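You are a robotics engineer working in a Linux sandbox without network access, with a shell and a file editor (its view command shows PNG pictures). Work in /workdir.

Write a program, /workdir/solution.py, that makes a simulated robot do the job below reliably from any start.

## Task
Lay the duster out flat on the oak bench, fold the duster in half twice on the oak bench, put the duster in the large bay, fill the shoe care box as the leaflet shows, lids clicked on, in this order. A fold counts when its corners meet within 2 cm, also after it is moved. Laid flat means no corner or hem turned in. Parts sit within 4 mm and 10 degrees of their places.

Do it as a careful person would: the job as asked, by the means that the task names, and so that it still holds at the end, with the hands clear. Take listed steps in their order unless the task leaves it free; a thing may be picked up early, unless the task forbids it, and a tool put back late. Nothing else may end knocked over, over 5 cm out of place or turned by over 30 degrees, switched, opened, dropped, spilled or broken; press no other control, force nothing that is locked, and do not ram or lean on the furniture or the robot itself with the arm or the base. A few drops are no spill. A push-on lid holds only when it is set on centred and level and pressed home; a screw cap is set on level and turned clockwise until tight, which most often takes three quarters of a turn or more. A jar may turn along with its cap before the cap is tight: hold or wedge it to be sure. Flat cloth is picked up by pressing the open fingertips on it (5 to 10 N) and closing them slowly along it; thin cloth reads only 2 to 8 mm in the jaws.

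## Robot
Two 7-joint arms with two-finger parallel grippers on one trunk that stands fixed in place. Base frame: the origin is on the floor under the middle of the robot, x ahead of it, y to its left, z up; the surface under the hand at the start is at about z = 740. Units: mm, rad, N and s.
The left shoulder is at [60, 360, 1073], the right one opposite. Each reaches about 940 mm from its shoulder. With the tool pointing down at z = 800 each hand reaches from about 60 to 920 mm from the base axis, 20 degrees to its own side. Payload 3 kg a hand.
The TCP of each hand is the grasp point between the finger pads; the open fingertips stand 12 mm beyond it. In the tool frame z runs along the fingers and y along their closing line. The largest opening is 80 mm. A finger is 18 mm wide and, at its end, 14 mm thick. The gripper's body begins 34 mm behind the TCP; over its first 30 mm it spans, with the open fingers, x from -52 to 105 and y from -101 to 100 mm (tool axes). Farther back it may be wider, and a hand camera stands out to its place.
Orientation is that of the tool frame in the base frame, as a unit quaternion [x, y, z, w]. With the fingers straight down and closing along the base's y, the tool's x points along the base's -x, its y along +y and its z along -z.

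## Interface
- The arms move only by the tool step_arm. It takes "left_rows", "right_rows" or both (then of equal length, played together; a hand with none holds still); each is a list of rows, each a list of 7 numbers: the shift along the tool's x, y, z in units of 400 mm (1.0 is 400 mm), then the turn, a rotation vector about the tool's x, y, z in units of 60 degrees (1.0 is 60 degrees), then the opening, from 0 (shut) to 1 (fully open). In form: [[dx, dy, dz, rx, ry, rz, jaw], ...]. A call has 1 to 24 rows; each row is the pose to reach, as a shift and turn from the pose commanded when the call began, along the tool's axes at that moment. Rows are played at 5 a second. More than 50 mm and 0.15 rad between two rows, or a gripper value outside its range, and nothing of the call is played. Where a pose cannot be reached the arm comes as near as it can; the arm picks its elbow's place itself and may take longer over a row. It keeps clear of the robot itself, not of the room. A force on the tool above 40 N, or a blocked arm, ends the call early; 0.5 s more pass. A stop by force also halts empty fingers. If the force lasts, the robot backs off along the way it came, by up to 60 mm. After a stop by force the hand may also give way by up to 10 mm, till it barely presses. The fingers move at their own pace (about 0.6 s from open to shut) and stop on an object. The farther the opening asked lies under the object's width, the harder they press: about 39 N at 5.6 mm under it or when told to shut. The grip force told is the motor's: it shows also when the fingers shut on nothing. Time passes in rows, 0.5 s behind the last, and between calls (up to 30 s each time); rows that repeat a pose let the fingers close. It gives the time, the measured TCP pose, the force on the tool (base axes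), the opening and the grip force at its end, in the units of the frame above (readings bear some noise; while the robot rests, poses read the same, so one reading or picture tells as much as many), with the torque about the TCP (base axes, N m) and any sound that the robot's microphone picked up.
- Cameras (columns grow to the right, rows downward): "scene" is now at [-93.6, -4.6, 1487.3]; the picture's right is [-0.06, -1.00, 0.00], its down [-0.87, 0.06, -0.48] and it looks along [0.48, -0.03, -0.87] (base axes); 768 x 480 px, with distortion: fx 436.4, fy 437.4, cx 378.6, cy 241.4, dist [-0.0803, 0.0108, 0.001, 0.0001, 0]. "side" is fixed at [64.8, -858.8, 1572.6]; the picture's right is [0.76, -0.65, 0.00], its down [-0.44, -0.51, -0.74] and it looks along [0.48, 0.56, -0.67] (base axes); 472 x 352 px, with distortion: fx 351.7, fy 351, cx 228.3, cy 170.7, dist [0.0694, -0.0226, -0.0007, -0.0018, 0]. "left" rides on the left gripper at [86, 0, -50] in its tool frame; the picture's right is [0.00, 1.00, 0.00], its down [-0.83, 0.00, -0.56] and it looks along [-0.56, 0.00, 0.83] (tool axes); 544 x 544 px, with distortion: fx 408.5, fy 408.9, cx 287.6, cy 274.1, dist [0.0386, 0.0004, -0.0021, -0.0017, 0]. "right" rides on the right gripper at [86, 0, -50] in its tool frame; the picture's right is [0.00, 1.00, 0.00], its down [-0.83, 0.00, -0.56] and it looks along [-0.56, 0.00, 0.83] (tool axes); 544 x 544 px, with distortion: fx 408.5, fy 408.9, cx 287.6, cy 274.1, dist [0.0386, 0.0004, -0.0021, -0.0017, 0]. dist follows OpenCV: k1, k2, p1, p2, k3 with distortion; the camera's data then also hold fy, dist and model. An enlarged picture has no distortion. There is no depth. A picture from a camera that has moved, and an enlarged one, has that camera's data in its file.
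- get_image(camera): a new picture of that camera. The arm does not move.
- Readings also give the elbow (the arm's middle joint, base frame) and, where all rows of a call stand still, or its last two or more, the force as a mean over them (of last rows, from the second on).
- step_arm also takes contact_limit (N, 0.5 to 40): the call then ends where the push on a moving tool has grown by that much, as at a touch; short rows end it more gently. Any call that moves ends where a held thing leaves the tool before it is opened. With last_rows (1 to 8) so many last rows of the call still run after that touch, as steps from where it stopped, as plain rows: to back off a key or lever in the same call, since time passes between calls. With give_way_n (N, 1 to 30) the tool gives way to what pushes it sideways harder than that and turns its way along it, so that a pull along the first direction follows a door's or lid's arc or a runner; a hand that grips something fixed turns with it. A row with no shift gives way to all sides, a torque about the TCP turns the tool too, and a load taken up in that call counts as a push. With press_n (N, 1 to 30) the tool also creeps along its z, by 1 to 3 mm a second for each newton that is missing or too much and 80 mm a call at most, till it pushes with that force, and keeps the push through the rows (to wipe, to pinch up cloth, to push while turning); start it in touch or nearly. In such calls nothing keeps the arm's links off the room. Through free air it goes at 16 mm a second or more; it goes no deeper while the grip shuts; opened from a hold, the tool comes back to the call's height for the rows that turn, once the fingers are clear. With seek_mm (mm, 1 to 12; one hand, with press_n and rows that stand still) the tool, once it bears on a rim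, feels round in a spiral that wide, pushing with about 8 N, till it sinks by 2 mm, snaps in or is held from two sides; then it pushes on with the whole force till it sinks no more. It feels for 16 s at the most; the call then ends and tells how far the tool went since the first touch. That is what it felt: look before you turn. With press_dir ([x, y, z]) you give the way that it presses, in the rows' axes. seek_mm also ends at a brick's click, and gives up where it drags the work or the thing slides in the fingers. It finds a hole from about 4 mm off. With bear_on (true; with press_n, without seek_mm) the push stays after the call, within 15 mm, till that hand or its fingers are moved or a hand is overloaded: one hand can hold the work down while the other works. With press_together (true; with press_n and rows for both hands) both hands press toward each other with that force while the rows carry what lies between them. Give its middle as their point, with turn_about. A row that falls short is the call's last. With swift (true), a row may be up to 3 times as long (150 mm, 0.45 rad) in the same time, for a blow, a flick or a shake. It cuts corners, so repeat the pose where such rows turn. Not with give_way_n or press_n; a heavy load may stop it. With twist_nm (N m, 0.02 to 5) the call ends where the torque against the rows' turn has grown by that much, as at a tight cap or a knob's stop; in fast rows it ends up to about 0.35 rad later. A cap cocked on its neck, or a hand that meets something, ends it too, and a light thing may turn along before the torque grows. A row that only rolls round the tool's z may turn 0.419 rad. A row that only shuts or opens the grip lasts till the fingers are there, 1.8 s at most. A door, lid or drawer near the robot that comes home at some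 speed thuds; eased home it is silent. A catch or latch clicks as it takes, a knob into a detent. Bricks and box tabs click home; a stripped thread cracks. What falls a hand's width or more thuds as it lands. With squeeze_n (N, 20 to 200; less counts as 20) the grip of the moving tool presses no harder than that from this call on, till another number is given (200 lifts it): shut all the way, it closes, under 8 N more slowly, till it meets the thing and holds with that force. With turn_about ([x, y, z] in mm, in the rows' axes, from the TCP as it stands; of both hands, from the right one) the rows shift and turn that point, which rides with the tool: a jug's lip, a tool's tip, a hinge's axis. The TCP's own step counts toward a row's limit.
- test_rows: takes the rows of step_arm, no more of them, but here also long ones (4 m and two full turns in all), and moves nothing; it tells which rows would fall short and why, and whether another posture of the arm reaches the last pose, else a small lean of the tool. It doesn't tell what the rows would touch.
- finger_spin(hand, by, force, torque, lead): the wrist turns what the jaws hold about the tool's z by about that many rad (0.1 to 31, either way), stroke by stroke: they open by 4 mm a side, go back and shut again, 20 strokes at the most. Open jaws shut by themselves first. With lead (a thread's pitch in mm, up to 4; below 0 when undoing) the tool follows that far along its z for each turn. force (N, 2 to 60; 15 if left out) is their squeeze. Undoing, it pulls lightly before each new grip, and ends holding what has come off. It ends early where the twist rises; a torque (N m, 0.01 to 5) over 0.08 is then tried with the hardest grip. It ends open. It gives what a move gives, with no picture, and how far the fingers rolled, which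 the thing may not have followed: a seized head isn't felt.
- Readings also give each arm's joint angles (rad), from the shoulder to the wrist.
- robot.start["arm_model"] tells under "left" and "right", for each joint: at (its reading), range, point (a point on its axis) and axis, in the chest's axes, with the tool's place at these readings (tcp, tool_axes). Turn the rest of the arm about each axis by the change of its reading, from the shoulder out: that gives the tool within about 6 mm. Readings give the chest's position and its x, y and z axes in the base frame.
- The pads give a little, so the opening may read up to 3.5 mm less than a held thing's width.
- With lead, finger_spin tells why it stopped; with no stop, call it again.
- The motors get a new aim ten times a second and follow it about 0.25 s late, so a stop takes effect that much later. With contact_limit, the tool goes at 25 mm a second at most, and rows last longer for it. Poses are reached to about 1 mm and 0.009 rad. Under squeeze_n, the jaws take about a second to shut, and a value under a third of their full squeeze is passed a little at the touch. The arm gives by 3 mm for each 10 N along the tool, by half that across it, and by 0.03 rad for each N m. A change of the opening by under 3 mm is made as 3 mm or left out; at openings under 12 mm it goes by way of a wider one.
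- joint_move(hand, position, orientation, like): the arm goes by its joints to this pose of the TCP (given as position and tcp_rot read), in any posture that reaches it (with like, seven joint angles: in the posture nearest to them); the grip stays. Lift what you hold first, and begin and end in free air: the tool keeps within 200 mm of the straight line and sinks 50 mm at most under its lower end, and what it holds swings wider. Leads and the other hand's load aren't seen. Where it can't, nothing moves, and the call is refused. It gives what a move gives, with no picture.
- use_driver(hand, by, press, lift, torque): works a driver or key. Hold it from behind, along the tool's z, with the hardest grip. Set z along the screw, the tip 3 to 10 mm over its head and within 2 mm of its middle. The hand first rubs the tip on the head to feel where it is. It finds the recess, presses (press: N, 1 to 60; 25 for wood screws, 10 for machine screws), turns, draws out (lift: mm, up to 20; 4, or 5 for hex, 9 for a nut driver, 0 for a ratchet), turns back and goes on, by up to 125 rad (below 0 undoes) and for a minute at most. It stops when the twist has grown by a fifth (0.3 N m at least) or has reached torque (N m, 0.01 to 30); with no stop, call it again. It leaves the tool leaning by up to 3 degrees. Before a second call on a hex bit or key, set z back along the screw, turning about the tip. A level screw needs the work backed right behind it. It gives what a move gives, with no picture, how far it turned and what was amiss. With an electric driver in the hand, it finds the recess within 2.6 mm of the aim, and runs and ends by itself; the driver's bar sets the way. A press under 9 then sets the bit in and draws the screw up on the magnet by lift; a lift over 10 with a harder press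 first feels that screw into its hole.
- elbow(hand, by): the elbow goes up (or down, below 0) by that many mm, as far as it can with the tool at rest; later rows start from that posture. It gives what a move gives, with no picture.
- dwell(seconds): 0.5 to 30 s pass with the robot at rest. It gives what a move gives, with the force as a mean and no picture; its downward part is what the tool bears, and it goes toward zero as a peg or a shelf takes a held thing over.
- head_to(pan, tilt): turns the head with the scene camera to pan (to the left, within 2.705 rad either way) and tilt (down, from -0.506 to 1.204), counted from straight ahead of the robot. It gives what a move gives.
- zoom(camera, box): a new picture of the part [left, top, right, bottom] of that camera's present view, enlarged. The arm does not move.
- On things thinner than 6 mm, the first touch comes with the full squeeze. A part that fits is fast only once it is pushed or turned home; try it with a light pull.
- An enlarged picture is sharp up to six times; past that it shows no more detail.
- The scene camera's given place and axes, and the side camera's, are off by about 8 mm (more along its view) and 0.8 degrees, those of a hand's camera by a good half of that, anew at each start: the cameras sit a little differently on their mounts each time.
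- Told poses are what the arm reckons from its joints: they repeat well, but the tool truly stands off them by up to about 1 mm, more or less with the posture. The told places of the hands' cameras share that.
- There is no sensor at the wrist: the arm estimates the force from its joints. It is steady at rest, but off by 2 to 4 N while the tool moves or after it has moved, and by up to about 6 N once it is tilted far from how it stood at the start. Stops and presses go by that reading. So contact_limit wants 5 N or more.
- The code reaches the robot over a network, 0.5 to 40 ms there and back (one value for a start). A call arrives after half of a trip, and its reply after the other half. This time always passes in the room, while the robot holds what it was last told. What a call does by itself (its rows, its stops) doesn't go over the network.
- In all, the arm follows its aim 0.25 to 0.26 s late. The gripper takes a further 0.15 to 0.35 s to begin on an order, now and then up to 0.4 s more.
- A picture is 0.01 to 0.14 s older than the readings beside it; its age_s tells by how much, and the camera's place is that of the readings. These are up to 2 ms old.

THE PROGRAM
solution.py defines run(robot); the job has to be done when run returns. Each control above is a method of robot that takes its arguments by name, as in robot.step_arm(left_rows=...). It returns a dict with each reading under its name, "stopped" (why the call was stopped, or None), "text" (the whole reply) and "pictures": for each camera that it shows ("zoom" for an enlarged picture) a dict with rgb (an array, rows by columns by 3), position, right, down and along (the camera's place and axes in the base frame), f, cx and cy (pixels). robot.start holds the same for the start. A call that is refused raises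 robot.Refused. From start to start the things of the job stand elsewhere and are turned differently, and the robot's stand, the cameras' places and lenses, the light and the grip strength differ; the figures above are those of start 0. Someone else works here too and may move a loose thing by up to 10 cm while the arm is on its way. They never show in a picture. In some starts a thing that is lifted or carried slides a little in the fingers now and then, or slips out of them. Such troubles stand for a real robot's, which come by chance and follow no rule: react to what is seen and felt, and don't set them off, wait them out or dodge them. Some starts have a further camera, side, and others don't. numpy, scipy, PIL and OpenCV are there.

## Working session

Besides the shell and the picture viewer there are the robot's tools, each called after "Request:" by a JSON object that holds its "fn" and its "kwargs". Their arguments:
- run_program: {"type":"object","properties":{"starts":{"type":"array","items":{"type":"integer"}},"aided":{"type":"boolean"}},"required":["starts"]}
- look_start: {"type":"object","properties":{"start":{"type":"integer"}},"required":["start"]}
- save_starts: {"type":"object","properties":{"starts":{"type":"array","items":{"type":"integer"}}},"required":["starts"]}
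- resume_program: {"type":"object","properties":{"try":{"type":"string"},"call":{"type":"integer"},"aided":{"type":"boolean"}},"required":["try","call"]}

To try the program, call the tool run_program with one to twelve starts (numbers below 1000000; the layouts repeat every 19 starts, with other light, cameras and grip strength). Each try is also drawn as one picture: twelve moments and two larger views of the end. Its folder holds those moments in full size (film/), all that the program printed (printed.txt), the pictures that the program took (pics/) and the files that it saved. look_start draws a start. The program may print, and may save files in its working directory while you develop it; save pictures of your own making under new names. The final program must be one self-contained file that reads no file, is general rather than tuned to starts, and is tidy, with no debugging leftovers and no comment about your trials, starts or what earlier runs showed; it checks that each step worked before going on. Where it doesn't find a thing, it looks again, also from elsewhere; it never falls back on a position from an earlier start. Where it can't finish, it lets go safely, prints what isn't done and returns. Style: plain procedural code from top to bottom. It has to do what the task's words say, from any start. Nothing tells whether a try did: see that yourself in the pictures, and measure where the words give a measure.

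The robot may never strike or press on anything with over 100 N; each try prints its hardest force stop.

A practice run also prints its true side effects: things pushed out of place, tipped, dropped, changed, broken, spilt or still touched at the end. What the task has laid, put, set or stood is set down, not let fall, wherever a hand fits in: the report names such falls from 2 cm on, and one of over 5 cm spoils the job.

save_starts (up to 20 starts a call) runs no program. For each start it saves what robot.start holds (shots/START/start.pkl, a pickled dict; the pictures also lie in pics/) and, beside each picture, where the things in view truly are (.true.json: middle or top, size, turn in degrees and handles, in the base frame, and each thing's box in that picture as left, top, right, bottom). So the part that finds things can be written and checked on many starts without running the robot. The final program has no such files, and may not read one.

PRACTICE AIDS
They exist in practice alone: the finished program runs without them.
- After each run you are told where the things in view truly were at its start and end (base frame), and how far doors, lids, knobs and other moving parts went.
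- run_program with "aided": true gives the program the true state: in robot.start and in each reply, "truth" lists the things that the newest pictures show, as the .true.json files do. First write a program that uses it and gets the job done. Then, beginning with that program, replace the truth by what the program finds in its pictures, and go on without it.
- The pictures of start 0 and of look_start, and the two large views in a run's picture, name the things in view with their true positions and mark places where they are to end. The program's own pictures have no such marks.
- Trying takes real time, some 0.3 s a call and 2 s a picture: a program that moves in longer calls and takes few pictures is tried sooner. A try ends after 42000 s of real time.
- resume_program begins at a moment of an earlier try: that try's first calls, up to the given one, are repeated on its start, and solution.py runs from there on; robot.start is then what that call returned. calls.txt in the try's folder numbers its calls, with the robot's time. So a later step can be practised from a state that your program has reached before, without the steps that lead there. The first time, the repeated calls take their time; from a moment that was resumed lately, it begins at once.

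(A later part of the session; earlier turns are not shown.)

```bash
cd /workdir && cat src/c_find.py
```

```text
# ---------------------------------------------------------------- the things

# The box in its own frame: x runs from the large bay to the trough, z counts from the bench.
WELLS = np.array([[72, y, 16] for y in (66, 0, -66)], float)
HOLES = np.array([[134, y, 36] for y in (83, -83)], float)
TROUGH = np.array([134, 0, 8], float)
BAY = np.array([-62, 0, 8], float)
TRAY_FLOOR = 5
BOX_RIM = frame(-160, 160, -105, 105, 36, 40)
WELL = ring(26.6, 0)
HOLE = np.vstack([ring(16.8, 0), ring(7.4, 0)])

# A part's pose is that of the middle of its top. The fingers open to 'jaw', reach 'depth' down from the top and
# shut on 'width'. 'carried' and 'seated' are the top's height over the bench on its way and in the box.
PARTS = {
    'tin': SimpleNamespace(height=21, width=51, jaw=63, depth=10, carried=67, seated=29,
                           edges=np.vstack([ring(23.3, 0), ring(25.1, 0)])),
    'lid': SimpleNamespace(height=10, width=55, jaw=67, depth=8, carried=64, seated=31.5,
                           edges=np.vstack([ring(18.3, 0), ring(21, 0), ring(27.3, 0)])),
    'brush': SimpleNamespace(height=37, width=38, jaw=52, depth=13, carried=83, seated=45, edges=np.vstack(
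        [stroke((-53, y, -3), (53, y, -3), 20) for y in (-18.5, 18.5)]
        + [stroke((x, -13, -3), (x, 13, -3), 12) for x in (-59, 59)])),
    'dauber': SimpleNamespace(height=90, width=26, jaw=42, depth=22, carried=136, seated=98, edges=np.vstack(
        [ring(13.2, 0)] + [stroke((0, y, -2), (0, y, -10), 4) for y in (-13.3, 13.3)]
        + [stroke((0, y, -21), (0, y, -28), 4) for y in (-13.1, 13.1)]
        + [stroke((0, y, -44), (0, y, -60), 8) for y in (-6.8, 6.8)])),
}


def from_box(points):
    """Points in the box's own frame."""
    return placed(np.reshape(points, (-1, 3)) - now.box[:3], [0, 0, 0, -now.box[3]]).reshape(np.shape(points))


def home(name):
    """The pose in the box that a part of a kind and a colour is to have."""
    kind, colour = name
    place = TROUGH if kind == 'brush' else (now.holes if kind == 'dauber' else now.wells)[colour]
    return np.r_[placed(at(place, PARTS[kind].seated), now.box)[0], now.box[3] + 90]


def box_marks():
    """The round edges that the box shows as it is filled by now, each with its place in the box."""
    wells = {tuple(p[:2]): (WELL, p) for p in WELLS}
    for kind, colour in now.stowed:
        if kind in ('tin', 'lid'):
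            p = now.wells[colour]
            wells[tuple(p[:2])] = (PARTS[kind].edges, at(p, PARTS[kind].seated))
    return list(wells.values()) + [(HOLE, p) for p in HOLES]


def box_edges():
    return np.vstack([model + [*p, 0, 0, 0] for model, p in box_marks()])


def floor_at(p):
    """How high above the bench a part at this place stands."""
    if (np.abs(from_box(p[:3]))[:2] < [160, 105]).all():
        return WELLS[0, 2]
    return TRAY_FLOOR * (cv2.pointPolygonTest(now.tray[:, :2].astype(np.float32), (float(p[0]), float(p[1])), False) > 0)


def at_height(pic, pose, z):
    """The pose at another height that looks the same from the camera."""
    return np.r_[pose[:3] + (pose[:3] - pic['at']) * (z - pose[2]) / (pose[2] - pic['at'][2]), pose[3]]


def brush_likeness(pic, poses):
    """How much the picture shows a wooden back over black bristles at each pose."""
    back = tones_at(pic, placed(plane(-48, 49, -8, 9, 0, 16).reshape(-1, 3), poses))
    sides = frame(-50, 50, -13, 13, -29, 5)
    points = placed(sides[:, :3], poses)
    shown = np.maximum((placed(np.cross(sides[:, 3:], UP), poses, 0) * (pic['at'] - points)).sum(-1), 0) ** 2
    black = (shown * (tones_at(pic, points)[..., 0] < -1.2)).sum(-1) / (shown.sum(-1) + 1e-6)
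    return black * ((back[..., 0] > -0.9) & (back[..., 1] > -0.08)).mean(-1)


def spot(pic, kind, centre, reach, floor):
    """Likely poses of a kind of part that stands on a floor near a place, best first, with their agreement."""
    part, k = PARTS[kind], pixels_per_mm(pic, centre)
    step = 3.0 if kind == 'brush' else 2.0
    poses = grid([*centre[:2], BENCH + floor + part.height, 0], [reach, reach, 0, 90 * (kind == 'brush')],
                 [step, step, 1, 6])[:, :, 0]
    if kind == 'dauber':
        poses[..., 3] = np.degrees(np.arctan2(poses[..., 1] - pic['at'][1], poses[..., 0] - pic['at'][0]))
    scores = agreement(pic, part.edges[::2], poses, max(1.0, 0.45 * step * k))
    if kind == 'brush':
        likely = scores >= np.partition(scores.ravel(), -20000)[-20000]
        scores[likely] *= brush_likeness(pic, poses[likely])
        scores[~likely] = 0
    best = np.argwhere(scores == ndimage.maximum_filter(scores, (5, 5, 5)))
    fits = [fit(pic, part.edges, poses[tuple(i)], (2, 2, 0, 4 * (kind == 'brush')))
            for i in sorted(best, key=lambda i: -scores[tuple(i)])[:12] if scores[tuple(i)] >= 0.6 * scores.max()]
    found = []
    for pose, score in sorted(fits, key=lambda f: -f[1]):
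        if kind == 'tin' and fit(pic, PARTS['lid'].edges, at_height(pic, pose, pose[2] - 11), (6, 6, 0, 0))[1] > score:
            continue
        if all(apart(pose, other) > 0.8 * part.width for other, _ in found):
            found.append((pose, score))
    return found


def spot_box(pic, centre, reach):
    """The box's pose, from its three wells and two holes, and its agreement."""
    blur = max(1.0, pixels_per_mm(pic, centre))
    places = grid([*centre[:2], BENCH, 0], [reach, reach, 0, 0], [2, 2, 1, 1])[:, :, 0, 0]
    maps = [(agreement(pic, model[::len(model) // 32], places + [0, 0, p[2], 0], blur).astype(np.float32), p)
            for model, p in box_marks()]
    best = (-np.inf, None)
    for yaw in range(-180, 180, 2):
        total = 0
        for scores, p in maps:
            dx, dy, _ = placed(p - WELLS[1], [0, 0, 0, yaw])[0] / 2
            total = total + cv2.warpAffine(scores, np.float32([[1, 0, -dy], [0, 1, -dx]]), scores.shape[::-1])
        if total.max() > best[0]:
            best = (total.max(), np.r_[places.reshape(-1, 4)[total.argmax(), :3] - WELLS[1, 0] * unit(yaw), yaw])
    return fit(pic, box_edges(), best[1], (5, 5, 0, 2))


def find_box():
    """Notes anew where the box stands, unless that is where it stood."""
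    for pic in views(now.box, 260):
        box, score = fit(pic, box_edges(), now.box, (4, 4, 0, 2))
        if score < 0.5:
            note_keep('b', pic)
            box, score = max((box, score), spot_box(pic, now.box, 220), key=lambda found: found[1])
        if score < 0.55 or apart(box, now.box) > 2: note('box?', box - now.box, score)
        if score > 0.35:
            now.box = box if apart(box, now.box) > 3 or abs(box[3] - now.box[3]) > 1.5 else now.box
            return
    raise Stuck('the box is not in sight')


def shade(pic, pose, radius):
    """The tones of a round patch of a thing's top."""
    return np.median(tones_at(pic, placed(np.vstack([ring(radius, 0), ring(radius / 2, 0)])[:, :3], pose)), axis=0)


def colour_names(shades):
    """Names for two or three things of one kind, of which one is black, one cream and the third brown."""
    order = list(range(len(shades)))
    names = {order.pop(int(np.argmax([s[1] for s in shades]))): 'brown'} if len(shades) == 3 else {}
    names.update(zip(sorted(order, key=lambda i: shades[i][0]), ('black', 'cream')))
    return [names[i] for i in range(len(shades))]


def colour_of(pic, kind, pose):
    bright, red, yellow = shade(pic, pose, 0.3 * PARTS[kind].width)
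    return 'brown' if kind == 'brush' or red + 0.5 * yellow > -0.13 else 'cream' if bright > 0.22 else 'black'


def largest_patch(mask):
    labels, count = ndimage.label(mask)
    return labels == 1 + np.bincount(labels.ravel(), minlength=count + 2)[1:].argmax()


def find_tray():
    """Points along the rim of the green tray."""
    points = plane(300, 950, -50, 750, BENCH + 10, 2)
    bright, red, yellow = np.moveaxis(ndimage.median_filter(tones_at(now.view, points), (3, 3, 1)), -1, 0)
    green = largest_patch(ndimage.binary_opening((red < -0.15) & (yellow - red > 0.08) & (bright > -1.2)))
    if green.sum() < 4000:
        raise Stuck('the tray is not in sight')
    (x, y), (a, b), yaw = cv2.minAreaRect(points[green][:, :2].astype(np.float32))
    return placed(frame(2 - a / 2, a / 2 - 2, 2 - b / 2, b / 2 - 2, 12, 50)[:, :3], [x, y, BENCH, yaw])


def find_edge():
    """How far ahead the bench begins: where the oak ends on the way from the tray to the robot."""
    points = plane(120, now.tray[:, 0].mean(), -220, 160, BENCH, 2)
    bright, red, yellow = np.moveaxis(tones_at(now.view, points), -1, 0)
    oak = ((bright > -0.45) & (red > -0.1) & (yellow > -0.2)).mean(1)
    rise = np.convolve(oak, np.r_[np.ones(5), -np.ones(5)] / 5, 'valid')
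    edges = np.flatnonzero((rise > 0.5) & (rise == ndimage.maximum_filter1d(rise, 11)))
    if not len(edges):
        raise Stuck("the bench's edge is not in sight")
    return points[edges[-1] + 5, 0, 0]


def find_leaflet():
    """The front of the white leaflet's foot, half way along it."""
    points = plane(now.edge + 280, now.edge + 700, -560, 460, BENCH, 2)
    bright, red, yellow = np.moveaxis(ndimage.median_filter(tones_at(now.view, points), (3, 3, 1)), -1, 0)
    white = (bright > -0.7) & (red + yellow < -0.2) & (yellow - red < 0.04)
    white = largest_patch(ndimage.binary_opening(ndimage.binary_closing(white, iterations=2), iterations=3))
    columns = np.flatnonzero(white.sum(0) > 10)
    if len(columns) < 100:
        raise Stuck('the leaflet is not in sight')
    foot = points[white.argmax(0)[columns], columns]
    return np.array([np.percentile(foot[:, 0], 10) - 2, foot[:, 1].mean(), BENCH])


def solve_mount(pics, marks, seen, loose):
    """The camera's mount, and the marks' places (trusted to 'loose' mm), that best explain where they were seen."""
    def misses(x):
        moved = marks + x[6:].reshape(-1, 3)
        cameras = [aligned(pic, x[:6]) for pic in pics]
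        errors = [(project(cameras[i], moved[j]) - uv) / pixels_per_mm(cameras[i], moved[j]) for i, j, uv in seen]
        return np.r_[np.ravel(errors) / 0.2, x[:3] / 8, x[3:6] / 0.015, (moved - marks).ravel() / np.tile([loose, loose, 0.3], len(marks))]

    scale = np.r_[1, 1, 1, 0.003, 0.003, 0.003, np.ones(marks.size)]
    result = least_squares(misses, np.zeros(6 + marks.size), loss='soft_l1', x_scale=scale)
    note('mount', result.x[:3], np.degrees(result.x[3:6]) * 10, len(seen), 'err', 20 * np.abs(result.fun[:2 * len(seen)]).mean())
    return result.x[:6], marks + result.x[6:].reshape(-1, 3)


def sightings(pics, marks, models, reach):
    """(picture, mark, pixel) for each round mark that a picture shows near where it is expected."""
    seen = []
    for i, pic in enumerate(pics):
        for j, (mark, model) in enumerate(zip(marks, models)):
            if in_view(pic, model[:, :3] + mark).mean() > 0.8:
                pose, score = fit(pic, model, np.r_[mark, 0], (reach, reach, 0, 0))
                if score > 0.5:
                    seen.append((i, j, project(pic, pose[:3])))
    return seen


def calibrate(hand, pics, marks, models):
    """Sets a hand camera's mount from its views of round marks, and gives the marks' true places."""
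    shifts = grid([0, 0, 0, 0], [50, 50, 0, 0], [2, 2, 1, 1]).reshape(-1, 4)
    whole = np.vstack([model[::2] + [*mark, 0, 0, 0] for mark, model in zip(marks, models)])
    marks = marks + shifts[agreement(pics[0], whole, shifts, 2.0).argmax(), :3]
    for reach in (16, 2):
        seen = sightings([aligned(pic, now.mount[hand]) for pic in pics], marks, models, reach)
        if len({i for i, _, _ in seen}) < 3 or len(seen) < 10:
            raise Stuck('the %s camera does not show enough to be calibrated' % hand)
        now.mount[hand], marks = solve_mount(pics, marks, seen, 10)
    return marks


def find_parts(pic, kind, count, centre):
    found = spot(pic, kind, centre, 190, TRAY_FLOOR)
    note('spot', kind, [int(100 * s) for _, s in found[:count + 1]])
    if len(found) < count or found[count - 1][1] < 0.35:
        raise Stuck('not every %s is in sight' % kind)
    return [pose for pose, _ in found[:count]]


def look_at_bench():
    """Notes anew where the tray, the leaflet and the box stand."""
    now.view = picture('scene')
    now.tray, now.leaflet = find_tray(), find_leaflet()
    find_box()


def find_part(name):
    """Looks all round the place where a part was last."""
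    kind, last = name[0], now.parts[name]
    for pic in views(last, 210):
        found = [(pose, score) for pose, score in spot(pic, kind, last, 150, floor_at(last))
                 if score > 0.47 and colour_of(pic, kind, pose) == name[1]]
        note('search', name, last, found)
        note_keep('p', pic)
        if found:
            pose = found[0][0]
            now.parts[name] = at_height(pic, pose, BENCH + floor_at(pose) + PARTS[kind].height)
            return
    raise Stuck('the %s %s is not in sight' % name[::-1])


def look_around():
    """Notes anew where everything stands that someone may have moved."""
    park(*HANDS)
    look_at_bench()
    pic = close_up(now.tray.mean(0), 200)
    for name, pose in now.parts.items():
        pose, score = fit(pic, PARTS[name[0]].edges, pose, (2, 2, 0, 0))
        if score < 0.47 or colour_of(pic, name[0], pose) != name[1]:
            note('doubt', name, score, shade(pic, pose, 10))
            find_part(name)


def survey(pan, tilt):
    """Calibrates the three cameras on the tins, the lids and the box, and notes where everything stands."""
    park(*HANDS)
    now.reading = now.robot.head_to(pan=pan, tilt=tilt)
    now.view = picture('scene')
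    centre = find_tray().mean(0)
    views = [close_up(centre, 200), close_up([600, -370], 300)]
    rounds = find_parts(views[0], 'tin', 3, centre) + find_parts(views[0], 'lid', 3, centre)
    box, score = spot_box(views[1], [650, -370, BENCH], 260)
    note('box', box, score)
    if score < 0.35:
        raise Stuck('the box is not in sight')
    marks = {'left': np.array(rounds)[:, :3], 'right': placed(np.vstack([WELLS, HOLES]), box)}
    models = {'left': [PARTS['tin'].edges] * 3 + [PARTS['lid'].edges] * 3, 'right': [WELL] * 3 + [HOLE] * 2}
    rough = np.vstack([marks[hand] for hand in HANDS])

    # Turning each hand about its own upright axis, at two heights, shows where that axis lies in its pictures.
    pics = {hand: [] for hand in HANDS}
    for height, heading in ((270, 0), (270, -75), (145, -75), (145, 0), (145, 75), (270, 75)):
        over = {'left': marks['left'].mean(0), 'right': marks['right'][1]}
        travel({hand: [(at(over[hand], BENCH + height), facing(heading), 80)] for hand in HANDS})
        for hand in HANDS:
            pics[hand].append(picture(hand))
    for hand in HANDS:
        marks[hand] = calibrate(hand, pics[hand], marks[hand], models[hand])
    park(*HANDS)
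    seen = [(int(j >= 6), j, project(views[int(j >= 6)], mark)) for j, mark in enumerate(rough)]
    seen[6:] = [(1, 6 + j, uv) for _, j, uv in sightings(views[1:], rough[6:], models['right'], 2)]
    now.mount['scene'], _ = solve_mount(views, np.vstack([marks[hand] for hand in HANDS]), seen, 0.7)

    now.view = picture('scene')
    now.tray = find_tray()
    now.edge = find_edge()
    now.leaflet = find_leaflet()
    now.duster = np.array([now.edge + 200, now.leaflet[1], BENCH])
    shades = {hand: [] for hand in HANDS}
    for hand in HANDS:
        for j, mark in enumerate(marks[hand]):
            looks = [aligned(pic, now.mount[hand]) for pic in pics[hand][:2] + pics[hand][-1:]]
            shades[hand].append(min((shade(pic, np.r_[mark, 0], 14) for pic in looks if in_view(pic, mark, 30)),
                                    key=lambda s: s[0]))
    yaw = bearing(marks['right'][3] - marks['right'][4]) - 90
    now.box = np.r_[at(marks['right'].mean(0) - placed(np.vstack([WELLS, HOLES]), [0, 0, 0, yaw]).mean(0), BENCH), yaw]
    now.wells = dict(zip(colour_names(shades['right'][:3]), WELLS))
    now.holes = dict(zip(colour_names(shades['right'][3:]), HOLES))
    now.parts = {}
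    for kind, some in (('tin', slice(0, 3)), ('lid', slice(3, 6))):
        for colour, mark in zip(colour_names(shades['left'][some]), marks['left'][some]):
            now.parts[kind, colour] = np.r_[mark, 0]
    view = close_up(now.tray.mean(0), 200)
    now.parts['brush', 'brown'] = find_parts(view, 'brush', 1, now.tray.mean(0))[0]
    daubers = find_parts(view, 'dauber', 2, now.tray.mean(0))
    for colour, pose in zip(colour_names([shade(view, pose, 9) for pose in daubers]), daubers):
        now.parts['dauber', colour] = pose
    note('found', now.box, list(now.wells), list(now.holes), {k: v.round(1).tolist() for k, v in now.parts.items()})
```

```bash
cd /workdir && cat src/b_see.py; sed -n '/=====/,$p' runs/052_start191/log.txt | cut -c1-200 | head -120
```

```text
# ---------------------------------------------------------------- pictures and edge models

def aligned(pic, mount):
    """A picture with its camera's place corrected by a shift and a turn along the camera's own axes."""
    axes = np.array([pic['right'], pic['down'], pic['along']], float).T
    return dict(pic, at=pic['position'] + axes @ mount[:3], axes=axes @ Rot.from_rotvec(mount[3:]).as_matrix())


def picture(camera):
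    return aligned(now.robot.get_image(camera=camera)['pictures'][camera], now.mount[camera])


def close_up(centre, radius):
    """The head camera's enlarged view of a round patch of the bench."""
    height, width = now.view['rgb'].shape[:2]
    uv = project(now.view, np.vstack([ring(radius, BENCH + z, *centre[:2])[:, :3] for z in (0, 60)]))
    size = np.array([width, height])
    half = size * min(0.5, (np.ptp(uv, axis=0) / size).max() / 2)
    middle = np.clip((uv.min(0) + uv.max(0)) / 2, half, size - half)
    reply = now.robot.zoom(camera='scene', box=np.r_[middle - half, middle + half].tolist())
    return aligned(reply['pictures']['zoom'], now.mount['scene'])


def views(centre, radius):
    """Pictures of a patch of the bench: from the head, again with the free hands aside, then from one of them."""
    yield close_up(centre, radius)
    free = [hand for hand in HANDS if now.jaw[hand] > 0]
    park(*free)
    yield close_up(centre, 1.4 * radius)
    hand = min(free, key=lambda hand: apart(SHOULDER[hand], centre))
    travel({hand: [(at(centre, BENCH + 330), facing(0, -25), None)]})
    yield picture(hand)


def project(pic, points):
    c = (np.asarray(points) - pic['at']) @ pic['axes']
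    depth = np.maximum(c[..., 2], 1.0)
    x, y = np.clip(c[..., 0] / depth, -1.5, 1.5), np.clip(c[..., 1] / depth, -1.5, 1.5)
    if 'dist' in pic:
        k1, k2, p1, p2, k3 = pic['dist']
        r2 = x * x + y * y
        k = 1 + r2 * (k1 + r2 * (k2 + r2 * k3))
        x, y = x * k + 2 * p1 * x * y + p2 * (r2 + 2 * x * x), y * k + p1 * (r2 + 2 * y * y) + 2 * p2 * x * y
    return np.stack([pic['f'] * x + pic['cx'], pic.get('fy', pic['f']) * y + pic['cy']], -1)


def sample(image, uv):
    uv = np.asarray(uv, np.float32)
    flat = uv.reshape(-1, 2)
    values = cv2.remap(image, np.pad(flat, ((0, -len(flat) % 1024), (0, 0))).reshape(-1, 1024, 2), None,
                       cv2.INTER_LINEAR)
    return values.reshape(-1, *image.shape[2:])[:len(flat)].reshape(uv.shape[:-1] + image.shape[2:])


def tones(rgb):
    """Brightness, redness and yellowness on a log scale."""
    red, green, blue = np.moveaxis(np.log(rgb.astype(np.float32) + 8), -1, 0)
    return np.stack([green, red - green, green - blue], -1)


def tones_at(pic, points):
    """The tones at points in the room, counted from those of the oak in the same picture."""
    if 'oak' not in pic:
        t = tones(pic['rgb'][::3, ::3]).reshape(-1, 3)
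        oak = ((t > [4.2, 0.02, 0.08]) & (t < [5.5, 0.36, 0.42])).all(1)
        pic['oak'] = np.median(t[oak] if oak.any() else t, axis=0)
    return tones(sample(pic['rgb'], project(pic, points))) - pic['oak']


def plane(x0, x1, y0, y1, z, step):
    """Points of a level plane, in rows of equal x."""
    return np.stack(np.meshgrid(np.arange(x0, x1, step), np.arange(y0, y1, step), [z], indexing='ij'), -1)[:, :, 0]


def in_view(pic, points, margin=0):
    uv = project(pic, points)
    return ((uv >= margin) & (uv < np.array(pic['rgb'].shape[1::-1]) - 1 - margin)).all(-1)


def pixels_per_mm(pic, p):
    return pic['f'] / np.linalg.norm(np.asarray(p)[:3] - pic['at'])


def edge_field(pic, blur):
    """Squared colour gradients of a picture: their mean over all directions, and how they vary with it."""
    blur = round(blur, 1)
    if blur not in pic:
        image = cv2.GaussianBlur(np.log(pic['rgb'].astype(np.float32) + 25), (0, 0), blur)
        gx, gy = (cv2.Sobel(image, -1, i, 1 - i, ksize=1) * blur for i in (1, 0))
        pic[blur] = np.dstack([v.mean(2) / 2 for v in (gx * gx + gy * gy, gx * gx - gy * gy, 2 * gx * gy)])
    return pic[blur]


def ring(radius, z, x=0.0, y=0.0, n=32):
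    """A model's round edge: rows of a point and the edge's direction there."""
    a = np.arange(n) * 2 * np.pi / n
    return np.stack([x + radius * np.cos(a), y + radius * np.sin(a), z + 0 * a, -np.sin(a), np.cos(a), 0 * a], 1)


def stroke(p, q, n):
    """A model's straight edge."""
    p, way = np.array(p, float), np.subtract(q, p)
    return np.array([[*(p + way * (i + 0.5) / n), *(way / np.linalg.norm(way))] for i in range(n)])


def frame(x0, x1, y0, y1, z, n):
    corners = [(x0, y0, z), (x1, y0, z), (x1, y1, z), (x0, y1, z)]
    return np.vstack([stroke(corners[i - 1], corners[i], n) for i in range(4)])


def edge_strength(pic, model, poses, blur):
    """The picture's gradient across and along the model's edges, at each point and for each pose."""
    points = placed(model[:, :3], poses)
    uv = project(pic, points)
    tu, tv = np.moveaxis(project(pic, points + placed(model[:, 3:], poses, 0)) - uv, -1, 0)
    mean, straight, slanted = np.moveaxis(sample(edge_field(pic, blur), uv), -1, 0)
    along = (straight * (tu * tu - tv * tv) + 2 * slanted * tu * tv) / (tu * tu + tv * tv + 1e-9)
    return np.sqrt(np.maximum(mean - along, 0)), np.sqrt(np.maximum(mean + along, 0))


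def agreement(pic, model, poses, blur):
    """For each pose, about the share of the model's edges that the picture shows."""
    flat = np.reshape(poses, (-1, 4))
    scores = []
    for some in np.array_split(flat, len(flat) * len(model) // 100000 + 1):
        across, along = edge_strength(pic, model, some, blur)
        scores.append(((across - along) / (across + along + 0.03)).mean(-1))
    return np.concatenate(scores).reshape(np.shape(poses)[:-1])


def fit(pic, model, pose, reach):
    """The model's best pose within reach of a guess, and its agreement."""
    k = pixels_per_mm(pic, pose)
    steps = np.array([1, 1, 1.5, 57 / np.hypot(model[:, 0], model[:, 1]).max()]) * max(1.0, 1 / k)
    poses = grid(pose, reach, steps).reshape(-1, 4)
    pose = poses[agreement(pic, model, poses, max(1.0, 0.6 * k)).argmax()]
    for _ in range(4):
        poses = grid(pose, steps * np.sign(reach), steps / 2).reshape(-1, 4)
        pose = poses[np.sqrt(edge_strength(pic, model, poses, max(1.0, 0.3 * k))[0]).mean(-1).argmax()]
        steps = steps / 2
    return pose, float(agreement(pic, model, pose, max(1.0, 0.4 * k)))
145|191 ===== [tin,black]
145|191 grip left [tin,black] [-55.0,0.00,0] 7.2
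148|196 seen tin 10 0 score 0.86 moved [0.06,-0.44,0.00,0.00] true-est [-1.6,-0.21,-0.16] tilt 0
150|197 seen tin 4 0 score 0.79 moved [0.12,0.31,0.00,0.00] true-est [-1.7,-0.53,-0.16] tilt 0
152|200 gripped 50.2 [-0.57,-0.21,0.14]
155|205 set down [0.36,-0.53,0.06] [0.70,0.00,3.0] 50.2
159|212 grip right [tin,black] [25.0,0.00,0] 11.5
162|217 seen tin 10 0 score 0.84 moved [-0.38,-2.1,0.00,0.00] true-est [-0.62,2.7,0.00] tilt 0
164|218 seen tin 4 0 score 0.81 moved [0.06,0.69,0.00,0.00] true-est [-0.69,2.0,0.00] tilt 0
166|222 gripped 50.8 [-0.33,0.22,-0.40]
166|222 grip right [tin,black] [100.0,0.00,0] 10.8
167|222 seen tin 7 9 score 0.75 moved [1.8,-0.69,-1.7,0.00] true-est [-1.4,1.4,1.7] tilt 0
169|225 place 110 score 0.32 moved [1.7,1.2,0.00,-0.18] true-est [-0.88,0.04]
169|225 seen tin 7 9 score 0.73 moved [1.7,-0.12,-2.2,0.00] true-est [-1.5,1.4,2.3] tilt 0
169|225 offset [-0.20,-0.34,1.6] [-1.5,-1.7,3.3] slid [0.17,0.12,0.48]
171|230 lowered [-0.05,-0.22,0.00] [-0.90,0.00,3.6]
174|232 seen tin 4 0 score 0.82 moved [-0.75,-1.0,0.00,0.00] true-est [-0.24,2.7,0.00] tilt 0
175|235 ===== [tin,brown]
175|235 grip left [tin,brown] [50.0,0.00,0] 7.4
178|239 seen tin 10 0 score 0.84 moved [-0.50,0.62,0.00,0.00] true-est [-1.9,-0.66,0.65] tilt 0
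180|240 seen tin 4 0 score 0.75 moved [0.50,0.56,0.00,0.00] true-est [-2.4,-1.2,0.65] tilt 0
182|244 gripped 50.5 [0.13,0.34,-0.45]
185|250 set down [0.08,0.22,-0.55] [-0.20,0.60,1.9] 50.5
189|256 grip right [tin,brown] [25.0,0.00,0] 11.5
192|259 seen tin 10 0 score 0.85 moved [0.00,-2.0,0.00,0.00] true-est [-1.0,1.7,0.00] tilt 0
194|260 seen tin 4 0 score 0.81 moved [-0.19,-0.56,0.00,0.00] true-est [-0.81,2.2,0.00] tilt 0
196|264 gripped 50.8 [0.10,-0.75,-0.10]
196|264 grip right [tin,brown] [80.0,0.00,0] 10.9
197|264 seen tin 7 9 score 0.73 moved [1.4,-2.0,-2.0,0.00] true-est [-1.4,1.7,2.0] tilt 0
199|267 place 155 score 0.44 moved [0.62,0.25,0.00,-0.12] true-est [-0.06,0.95]
199|267 seen tin 7 9 score 0.71 moved [1.9,-1.5,-2.2,0.00] true-est [-1.7,0.74,2.1] tilt 0
199|267 offset [-0.22,0.72,1.9] [-0.68,-1.7,3.9] slid [0.11,0.00,0.20]
201|272 lowered [0.58,-0.04,-0.10] [-0.50,2.1,2.2]
204|275 seen tin 4 0 score 0.79 moved [-1.1,-1.9,0.00,0.00] true-est [-0.24,2.9,0.00] tilt 0
205|277 ===== [tin,cream]
205|277 grip left [tin,cream] [0.00,0.00,0] 11.5
208|280 seen tin 10 0 score 0.64 moved [-0.06,0.25,0.00,0.00] true-est [-1.4,-0.39,0.01] tilt 0
210|282 seen tin 4 0 score 0.70 moved [-0.12,0.69,0.00,0.00] true-est [-1.2,-1.1,0.01] tilt 0
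212|285 gripped 50.8 [0.04,-0.09,0.21]
215|290 set down [-0.24,-0.65,-0.11] [-1.0,1.2,6.1] 50.8
219|297 grip right [tin,cream] [25.0,0.00,0] 11.5
222|302 seen tin 10 0 score 0.66 moved [-1.4,-2.2,0.00,0.00] true-est [-0.62,1.9,0.00] tilt 0
224|303 seen tin 4 0 score 0.09 moved [-4.8,4.9,0.00,0.00] true-est [11.1,78.0,0.00] tilt 0
228|312 untwisted right [-0.02,-0.27,-0.02,2.3,-0.00,1.1,-0.04]
231|312 doubt [tin,cream] 0.00 [-2.9,-0.16,-0.24]
232|312 search [tin,cream] [555.0,-108.7,761.0,0.11] [[[562.2,-11.5,761.0,0.00],0.67]]
233|312 grip right [tin,cream] [25.0,0.00,0] 11.5
236|316 seen tin 10 0 score 0.61 moved [0.25,-1.3,0.00,0.00] true-est [-1.5,0.78,0.00] tilt 0
238|317 seen tin 4 0 score 0.62 moved [-1.1,-0.88,0.00,0.00] true-est [-0.44,1.7,0.00] tilt 0
240|320 gripped 50.8 [0.10,0.28,0.70]
240|320 grip right [tin,cream] [100.0,0.00,0] 10.8
241|320 seen tin 7 9 score 0.61 moved [0.56,-1.6,-1.9,0.00] true-est [-1.1,1.3,1.9] tilt 0
243|325 place 161 score 0.53 moved [-0.06,-0.12,0.00,0.04] true-est [0.38,1.3]
243|325 seen tin 7 9 score 0.65 moved [0.56,-1.2,-1.9,0.00] true-est [-0.86,0.89,2.2] tilt 0
243|325 offset [0.21,-0.21,2.7] [0.36,-1.9,4.6] slid [0.27,0.41,0.00]
245|329 lowered [0.84,-0.46,0.10] [2.4,2.2,0.70]
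248|332 seen tin 4 0 score 0.70 moved [-0.12,-2.0,0.00,0.00] true-est [-0.98,2.6,0.00] tilt 0
249|335 ===== [lid,black]
249|335 grip left [lid,black] [-45.0,0.00,0] 9.7
252|338 seen lid 10 0 score 0.80 moved [0.94,-0.25,0.00,0.00] true-est [-1.9,0.09,-0.28] tilt 0
254|340 seen lid 4 0 score 0.78 moved [0.44,0.25,0.00,0.00] true-est [-2.3,-0.16,-0.28] tilt 0
256|343 gripped 55.4 [-0.49,0.29,-0.38]
259|349 set down [0.69,0.02,0.18] [-1.0,-1.8,0.70] 55.4
263|356 grip right [lid,black] [25.0,0.00,0] 11.5
266|360 seen lid 10 0 score 0.79 moved [0.12,-0.44,0.00,0.00] true-est [-1.1,1.4,0.00] tilt 0
268|362 seen lid 4 0 score 0.77 moved [-0.81,-0.19,0.00,0.00] true-est [-0.31,1.6,0.00] tilt 0
270|365 gripped 55.4 [0.48,-1.2,0.10]
270|365 grip right [lid,black] [70.0,0.00,0] 7.9
271|365 seen lid 7 9 score 0.79 moved [2.4,-2.2,-1.5,0.00] true-est [-1.5,1.7,2.5] tilt 0
273|369 place 155 score 0.44 moved [1.6,0.94,0.00,-0.92] true-est [-0.81,0.29]
273|369 seen lid 7 9 score 0.79 moved [2.6,-1.5,-1.6,0.00] true-est [-1.7,0.06,2.6] tilt 0
273|369 offset [-0.06,1.3,4.1] [-1.3,-1.8,5.6] slid [0.36,0.14,0.09]
275|373 lowered [0.75,-0.71,1.4] [0.70,1.4,-1.5]
276|375   TEXT heard: snap
276|375 pressed [1.4,-0.71,-0.90] [-10.9,0.90,28.0]
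278|378   miss right [-1.5,-0.60,-14.8] 0.00
279|378 seen lid 4 0 score 0.78 moved [0.62,-2.2,0.00,0.00] true-est [-0.55,2.1,0.50] tilt 0
280|380 ===== [lid,brown]
280|380 grip left [lid,brown] [-50.0,0.00,0] 3.8
283|385 seen lid 10 0 score 0.77 moved [0.69,0.06,0.00,0.00] true-est [-1.8,-0.61,-0.35] tilt 0
285|387 seen lid 4 0 score 0.77 moved [0.62,-0.94,0.00,0.00] true-est [-2.4,0.33,-0.35] tilt 0
287|390 gripped 55.1 [0.02,0.39,0.05]
290|396 set down [0.27,-0.21,0.06] [-1.2,0.10,0.80] 54.8
294|404 grip right [lid,brown] [25.0,0.00,0] 11.5
297|408 seen lid 10 0 score 0.74 moved [1.8,-1.3,0.00,0.00] true-est [-0.75,2.3,0.00] tilt 0
299|410 seen lid 4 0 score 0.64 moved [-1.6,-0.50,0.00,0.00] true-est [0.81,2.8,0.00] tilt 0
301|413 gripped 55.4 [-0.15,-0.09,0.30]
301|413 grip right [lid,brown] [60.0,0.00,0] 8.0
302|413 seen lid 7 9 score 0.76 moved [2.2,-0.88,-1.6,0.00] true-est [-1.9,1.2,2.6] tilt 0
303|416   TEXT stopped in row 9 (right hand): the held thing left the tool; the commanded pose is now the measured one
303|416   miss right [-110.6,130.5,-0.90] 0.14
303|416 LOST [lid,brown] [593.2,-326.3,803.1] 0.00
306|422 untwisted right [-0.08,-0.27,0.04,2.3,0.01,1.1,-0.05]
309|422 doubt [lid,brown] 0.00 [-2.9,-0.16,-0.24]
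310|422 search [lid,brown] [593.2,-326.3,750.0,36.4] [[[580.5,-283.4,750.0,0.00],0.78]]
311|422 grip right [lid,brown] [25.0,0.00,0] 10.2
314|425 seen lid 10 0 score 0.74 moved [0.12,-0.50,0.00,0.00] true-est [-0.66,0.94,0.00] tilt 0
316|427 seen lid 4 0 score 0.57 moved [-2.8,-1.7,0.00,0.00] true-est [2.1,2.6,0.00] tilt 0
318|430 gripped 55.4 [-0.16,0.64,0.00]
318|430 grip right [lid,brown] [60.0,0.00,0] 8.0
319|430 seen lid 7 9 score 0.75 moved [1.1,-0.94,-1.4,0.00] true-est [-1.7,1.9,2.4] tilt 0
321|433 place 220 score 0.48 moved [0.44,-1.3,0.00,0.24] true-est [0.12,2.5]
321|433 seen lid 7 9 score 0.73 moved [0.81,-0.25,-1.9,0.00] true-est [-1.7,0.71,2.9] tilt 0
321|433 offset [0.13,-0.64,4.0] [-0.44,-1.9,5.4] slid [0.16,0.56,0.47]
323|438 lowered [0.58,0.61,1.3] [-0.80,2.0,4.3]
324|439   TEXT heard: snap
324|439 pressed [1.8,0.51,-0.90] [-9.8,3.3,28.3]
326|443   miss right [-2.5,-0.20,-16.9] 0.00
327|443 seen lid 4 0 score 0.71 moved [1.6,-0.12,0.00,0.00] true-est [-0.80,2.6,0.50] tilt 0
328|446 ===== [lid,cream]
328|446 grip left [lid,cream] [-75.0,0.00,0] 9.3
331|450 seen lid 10 0 score 0.78 moved [0.56,-0.50,0.00,0.00] true-est [-2.6,0.82,0.41] tilt 0
333|451 seen lid 4 0 score 0.64 moved [-0.69,1.6,0.00,0.00] true-est [-2.0,-0.74,0.41] tilt 0
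335|454 gripped 55.1 [0.65,0.32,0.11]
338|460 set down [0.06,0.51,0.08] [1.2,-1.2,3.2] 54.8
342|466 grip right [lid,cream] [25.0,0.00,0] 11.5
345|470 seen lid 10 0 score 0.74 moved [4.1,1.7,0.00,0.00] true-est [-1.1,1.6,0.00] tilt 0
347|471 seen lid 4 0 score 0.65 moved [-1.6,-0.44,0.00,0.00] true-est [0.44,2.1,0.00] tilt 0
349|475 gripped 55.4 [-0.62,-0.17,0.50]
349|475 grip right [lid,cream] [70.0,0.00,0] 7.9
```

```bash
cd /workdir && for k in 196 201; do echo "#### $k"; sed -n '/===== \[brush/,$p' runs/052_start$k/log.txt | sed -E 's/\.0+\b//g; s/ score//; s/ moved//; s/true-est/e/; s/the commanded pose is now the measured one//' | cut -c1-190; done
```

```text
#### 196
357|488 ===== [brush,brown]
357|488 grip left [brush,brown] [89.5,0,0] -2.9
360|492 seen brush 10 0 0.71 [1.6,3.1,0,0.59] e [0.89,1.1,0] tilt 0
362|494 seen brush 4 0 0.70 [-0.19,-0.31,0,-0.24] e [1.1,1.5,0] tilt 0
364|496 gripped 37.5 [0.19,-0.06,-0.30]
367|502 set down [0.81,0.26,0.10] [0.10,-1,2.4] 37.5
371|511 untwisted left [-0.08,-0.27,0.04,2.3,0.01,1.1,-0.05]
372|511 grip right [brush,brown] [90.2,0,0] 11.1
375|515 seen brush 10 0 0.61 [0.56,2.4,0,-0.30] e [0.44,-1.4,0] tilt 0
377|516 seen brush 4 0 0.66 [0.25,-1.4,0,-0.30] e [0.19,0,0] tilt 0
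379|519 gripped 37.5 [0.14,-0.14,0.60]
379|519 grip right [brush,brown] [58.6,0,0] -0.09
380|519 seen brush 7 9 0.58 [-0.38,-0.12,-2.2,-0.18] e [-0.19,-1.3,2.2] tilt 0
382|524 place 218 0.47 [1.9,1.1,0,-0.03] e [-0.48,-0.61]
382|524 seen brush 7 9 0.55 [-0.81,-0.06,-2.1,-0.30] e [-0.04,-0.93,2] tilt 0
382|524 offset [-0.14,0.14,-0.40] [-0.02,0.50,1.8] slid [0.35,0.30,-0.09]
384|530 lowered [-0.50,0.18,-0] [-0.60,0.10,0.20]
387|533 seen brush 4 0 0.74 [-3.1,-2.9,0,0.24] e [1.7,2.3,0] tilt 0
388|536 ===== [dauber,cream]
388|536 grip left [dauber,cream] [-55,0,0] 10.8
391|538 seen dauber 10 0 0.51 [1.2,0.69,0,0] e [1.1,2,0] tilt 0
393|540 seen dauber 4 0 0.53 [-1.8,1.1,0,0] e [2.9,0.89,0] tilt 0
395|543 gripped 25.6 [0.27,0.05,-0.20]
398|549 set down [0.14,0.12,-0.10] [-0.10,-2,1.8] 25.5
402|555 grip right [dauber,cream] [25,35,0] 11.5
405|559 seen dauber 10 0 0.64 [-0.88,1.3,0,0] e [0.88,0.69,0] tilt 0
407|560 seen dauber 4 0 0.39 [3.3,1.8,0,0] e [-2.4,-1.1,0] tilt 0
409|563 gripped 26.1 [0.27,-0.51,-0.20]
409|563 grip right [dauber,cream] [35,35,0] 11.4
410|563 seen dauber 7 9 0.35 [2.1,1.2,1.9,0] e [-1.2,-0.56,-1.9] tilt 1
411|567   TEXT right hand out of reach, approached as far as the arm can: row 13 (row 13: joint 1, 6 at its end (1 is at the shoulder); short by 34 mm and 0.017 rad)
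411|567   miss right [-87.4,197,1.7] 0.07
412|567   TEXT right hand out of reach, approached as far as the arm can: row 1 (row 1: joint 1, 6 at its end (1 is at the shoulder); short by 23 mm and 0.017 rad)
412|567   miss right [-77.9,179.4,3.1] 0.07
413|568   TEXT right hand out of reach, approached as far as the arm can: row 1 (row 1: joint 1, 6 at its end (1 is at the shoulder); short by 30 mm and 0.017 rad)
413|568   miss right [-73.8,170.9,3.9] 0.07
413|568 refused it found no way there; nothing
413|568 PRINT Stopped: the right hand does not get where it should
415|572   TEXT right hand out of reach, approached as far as the arm can: row 4 (row 4: joint 1, 6 at its end (1 is at the shoulder); short by 7 mm and 0.017 rad)
420|577   TEXT right hand out of reach, approached as far as the arm can: row 2 (row 2: joint 6, 7 at its end (1 is at the shoulder); short by 14 mm and 0.07 rad)
420|577   miss right [8,49.5,-106.3] 0.60
420|577 PRINT Not done: the cream dauber, the black dauber
420|577 END real 3552.6
#### 201
381|516 ===== [brush,brown]
381|516 grip left [brush,brown] [92.7,0,-20] 7.9
384|520 seen brush 10 0 0.71 [1.2,0,0,0.24] e [1.1,2.3,0] tilt 0
386|522 seen brush 4 0 0.59 [-0.31,2.2,0,-0.06] e [1.4,0.01,0] tilt 0
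388|525 gripped 37.4 [-0.55,-0.47,-0.20]
391|530 set down [0.03,-0.17,-0.04] [0.40,0.30,4.3] 37.4
395|539 untwisted left [-0.05,-0.27,0.01,2.3,0,1.1,-0.04]
396|539 grip right [brush,brown] [93,0,0] 11.1
399|543 seen brush 10 0 0.66 [-1,3.7,0,-0.59] e [1,-2.2,0] tilt 0
401|544 seen brush 4 0 0.77 [-0.19,2.1,0,0.12] e [1.2,-4.3,0] tilt 0
403|548 gripped 37.4 [0,-0.50,0.40]
403|548 grip right [brush,brown] [62.8,0,0] -0.13
404|548 seen brush 7 9 0.52 [-0.44,-0.75,-0.28,-0.12] e [0.44,-1.5,0.28] tilt 0
406|552 place 208 0.46 [1.2,1.5,0,0.76] e [-0.16,-2.9]
406|552 seen brush 7 9 0.46 [-1.9,-1.1,-2.4,-0.18] e [1.2,-0.98,0.34] tilt 0
406|552 offset [-0.50,-0.02,-0.60] [0.23,0.45,-0.32] slid [1.1,0.71,2.2]
408|557 lowered [0.37,0.11,6.3] [-0.80,1.2,1]
409|574   TEXT the right tool went since the first touch: [-2.7, -0.9, -1.4]
409|574 sought [-2.2,-0.59,4.8] [-1.3,-1,3.4]
410|575 lowered [-2.6,-0.59,4.8] [-2.1,0.10,0]
414|582 set down [1.1,0.53,4.7] [-0.80,0.20,2.8] 37.4
420|589 box? [-2.9,-0.46,0,-0.15] 0.75
421|589 doubt [brush,brown] 0.18 [-3,-0.25,-0.29]
422|589 search [brush,brown] [453,-55.5,777,64.8] [[[452.5,-56.8,777,64.9],0.70]]
423|589 box? [-2.9,-0.46,0,-0.15] 0.75
423|589 grip right [brush,brown] [64.9,0,0] 11.4
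426|597 seen brush 10 0 0.62 [-0.19,1.4,0,-0.59] e [0.69,-1.6,0] tilt 0
428|598 seen brush 4 0 0.65 [1.2,2.2,0,0.18] e [-0.50,-3.8,0] tilt 0
430|601 gripped 37.4 [0.49,-0.08,-0.40]
430|601 grip right [brush,brown] [62.8,0,0] -0.13
431|601 seen brush 7 9 0.45 [-3,-3.8,0.09,0.12] e [2.7,2.2,-0.09] tilt 0
433|606 place 212 0.47 [-2.1,1.2,0,0.51] e [0.21,-2.6]
433|606 seen brush 7 9 0.41 [0.75,2.6,-0.19,0] e [-0.86,-3.7,0.39] tilt 1
433|606 offset [0.15,0.47,-1.4] [4.9,1.5,-1.5] slid [-7.4,-0.49,0.24]
435|609 lowered [0.48,0.46,24.2] [-1.7,0,-1.3]
436|612   TEXT the right tool went since the first touch: [1.6, 1.8, -9] / stopped in row 3 (right hand): it sank and bears again, or is held from two sides; 
436|612 sought [2,2.2,12.6] [1.1,-0.80,1.2]
437|613 lowered [2.2,2.2,12.6] [0.90,0,1.1]
441|619 set down [0.45,0.33,12.2] [-1.1,-0.40,0.80] 37.4
447|626 box? [-2.9,-0.26,0,-0.17] 0.74
448|626 doubt [brush,brown] 0.17 [-3,-0.25,-0.29]
449|626 search [brush,brown] [453,-55.7,777,62.3] [[[451.9,-57.2,777,62.4],0.70]]
450|626 box? [-2.9,-0.33,0,-0.17] 0.74
450|626 grip right [brush,brown] [62.4,0,0] 11.4
453|634 seen brush 10 0 0.65 [-0.12,1.3,0,-0.30] e [1.2,-2.1,0] tilt 0
455|635 seen brush 4 0 0.66 [1.2,1.6,0,0.18] e [-0.06,-3.8,0] tilt 0
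457|638 gripped 37.4 [0.09,-0.14,0.10]
457|638 grip right [brush,brown] [62.8,0,0] -0.13
458|638 seen brush 7 9 0.47 [1.1,4.7,-0.09,0] e [-1.9,-5.8,0.09] tilt 0
460|642 place 208 0.48 [-2.2,1.1,0,0.36] e [0.28,-2.4]
460|642 seen brush 7 9 0.49 [-1.2,-0.38,-0.09,0] e [1.1,-1.3,0.69] tilt 0
460|642 offset [-0.08,0.15,-0.90] [-4.8,1.3,-0.81] slid [5.6,-0.31,0]
462|646 lowered [-0.01,-0.12,25.4] [0.20,0.10,-1]
463|652   TEXT the right tool went since the first touch: [-3.3, -1.3, -9.6] / stopped in row 3 (right hand): it sank and bears again, or is held from two sides; 
463|652 sought [-2.5,-1.5,14.6] [0.90,-0.30,-0.60]
464|653 lowered [-2,-2.6,13.3] [0.40,0.10,0.60]
468|659 set down [-0.32,-0.25,12] [-0.60,-1,-0.10] 37.4
474|665 box? [-2.9,-0.33,0,-0.17] 0.74
475|665 doubt [brush,brown] 0.18 [-3,-0.25,-0.29]
476|665 search [brush,brown] [453,-55.5,777,64] [[[454.9,-50.4,777,63.9],0.69]]
477|665 box? [-2.8,-0.33,0,-0.15] 0.74
477|665 grip right [brush,brown] [63.9,0,0] 11.4
480|673 seen brush 10 0 0.63 [-0.06,1.4,0,-0.24] e [1.1,-2,0] tilt 0
482|674 seen brush 4 0 0.66 [1.4,2.1,0,0.18] e [-0.31,-4.2,0] tilt 0
484|677 gripped 37.4 [-0.18,-0.24,-0.10]
484|677 grip right [brush,brown] [62.8,0,0] -0.13
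485|677 seen brush 7 9 0.39 [0.38,3.6,0.09,0.12] e [-1.2,-4.7,-0.09] tilt 0
487|682 place 208 0.49 [-2.2,1.1,0,0.36] e [0.28,-2.4]
487|682 seen brush 7 9 0.46 [-1.5,0.06,0,0.18] e [0.73,-1.1,0] tilt 1
487|682 offset [-0.29,-0.05,-1.1] [-3.7,1.2,-1.2] slid [4,0.09,0.10]
489|685 lowered [0.21,-0.66,26.4] [-1.6,0.50,-1.6]
490|691   TEXT the right tool went since the first touch: [-2.6, -0.8, -7.2] / stopped in row 3 (right hand): it sank and bears again, or is held from two sides; 
490|691 sought [-2.4,-1.2,16.9] [0.50,-1.7,-1.6]
491|692 lowered [-2.7,-2.2,14.5] [-1.7,-0.50,-1.1]
495|699 set down [0.04,0.56,12] [0.20,-0.80,0.40] 37.4
501|705 box? [-3,-0.53,0,-0.13] 0.74
502|705 doubt [brush,brown] 0.18 [-3,-0.25,-0.29]
503|705 search [brush,brown] [453,-55.4,777,64.5] [[[452.5,-54.3,777,64.9],0.70]]
504|705 grip right [brush,brown] [64.9,0,0] 11.4
507|712 seen brush 10 0 0.63 [0.25,1.5,0,-0.59] e [0.25,-2.2,0] tilt 0
509|713 seen brush 4 0 0.66 [0.38,0.44,0,0.30] e [-0.12,-2.6,0] tilt 0
511|716 gripped 37.4 [-0.35,-0.11,-0.10]
511|716 grip right [brush,brown] [62.6,0,0] -0.13
512|716 seen brush 7 9 0.43 [-1.9,-0.62,-0.28,0] e [1.1,-0.58,0.28] tilt 0
514|721 place 214 0.43 [0.94,1.6,0,0.57] e [0.33,-2.2]
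514|721 seen brush 7 9 0.45 [-2.3,-0.69,-0.28,0.06] e [1.6,-1.1,0.28] tilt 0
514|721 offset [-0.25,-0.27,-1.1] [1.1,1.1,-0.82] slid [0.30,0.32,-0.01]
516|726 lowered [1,-0.43,6.2] [-2.4,-2.7,-0.10]
517|728   TEXT the right tool went since the first touch: [0.3, 0.6, -5.5] / stopped in row 3 (right hand): it sank and bears again, or is held from two sides; 
517|728 sought [0.93,-0.03,-0.50] [-2.2,1.4,0.60]
520|732 seen brush 4 0 0.59 [2.4,-3.8,0,-0.71] e [-1.4,1.4,0] tilt 0
521|734 ===== [dauber,cream]
521|734 grip left [dauber,cream] [-55,0,0] 10.8
524|737 seen dauber 10 0 0.53 [1,0.62,0,0] e [1.9,0.57,0] tilt 0
526|738 seen dauber 4 0 0.57 [-0.75,0.50,0,0] e [2.6,0.07,0] tilt 0
528|742 gripped 25.8 [-0.21,-0.03,0.50]
531|748 set down [0.31,0.01,-0] [0.60,1,3.9] 25.8
535|754 grip right [dauber,cream] [25,35,0] 11.5
538|758 seen dauber 10 0 0.65 [0.19,1.8,0,0] e [0.81,-1.3,0] tilt 0
540|759 seen dauber 4 0 0.61 [0.69,0.44,0,0] e [0.12,-1.7,0] tilt 0
542|762 gripped 25.2 [-0.39,-0.15,-1.1]
542|762 grip right [dauber,cream] [35,35,0] 11.4
543|762 seen dauber 7 9 0.27 [1.1,2.2,4.1,0] e [-1.3,-2.5,-4.1] tilt 1
544|765   TEXT right hand out of reach, approached as far as the arm can: row 9 (row 9: joint 1, 6 at its end (1 is at the shoulder); short by 12 mm and 0 rad)
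544|765   miss right [-104.3,239.9,0.90] 0.08
545|766   TEXT right hand out of reach, approached as far as the arm can: row 1 (row 1: joint 1, 6 at its end (1 is at the shoulder); short by 23 mm and 0.017 rad)
545|766   miss right [-94.5,220.9,2.3] 0.08
546|766   TEXT right hand out of reach, approached as far as the arm can: row 1 (row 1: joint 1, 6 at its end (1 is at the shoulder); short by 21 mm and 0.017 rad)
546|766   miss right [-86.5,203.2,3.2] 0.08
546|766 refused it found no way there; nothing
546|766 PRINT Stopped: the right hand does not get where it should
548|769   TEXT right hand out of reach, approached as far as the arm can: row 3 (row 3: joint 1, 6 at its end (1 is at the shoulder); short by 6 mm and 0.017 rad)
553|774   TEXT right hand out of reach, approached as far as the arm can: row 2 (row 2: joint 6, 7 at its end (1 is at the shoulder); short by 13 mm and 0.07 rad)
553|774   miss right [2.1,50.2,-105.5] 0.58
553|774 PRINT Not done: the cream dauber, the black dauber
553|774 END real 4363.6
```

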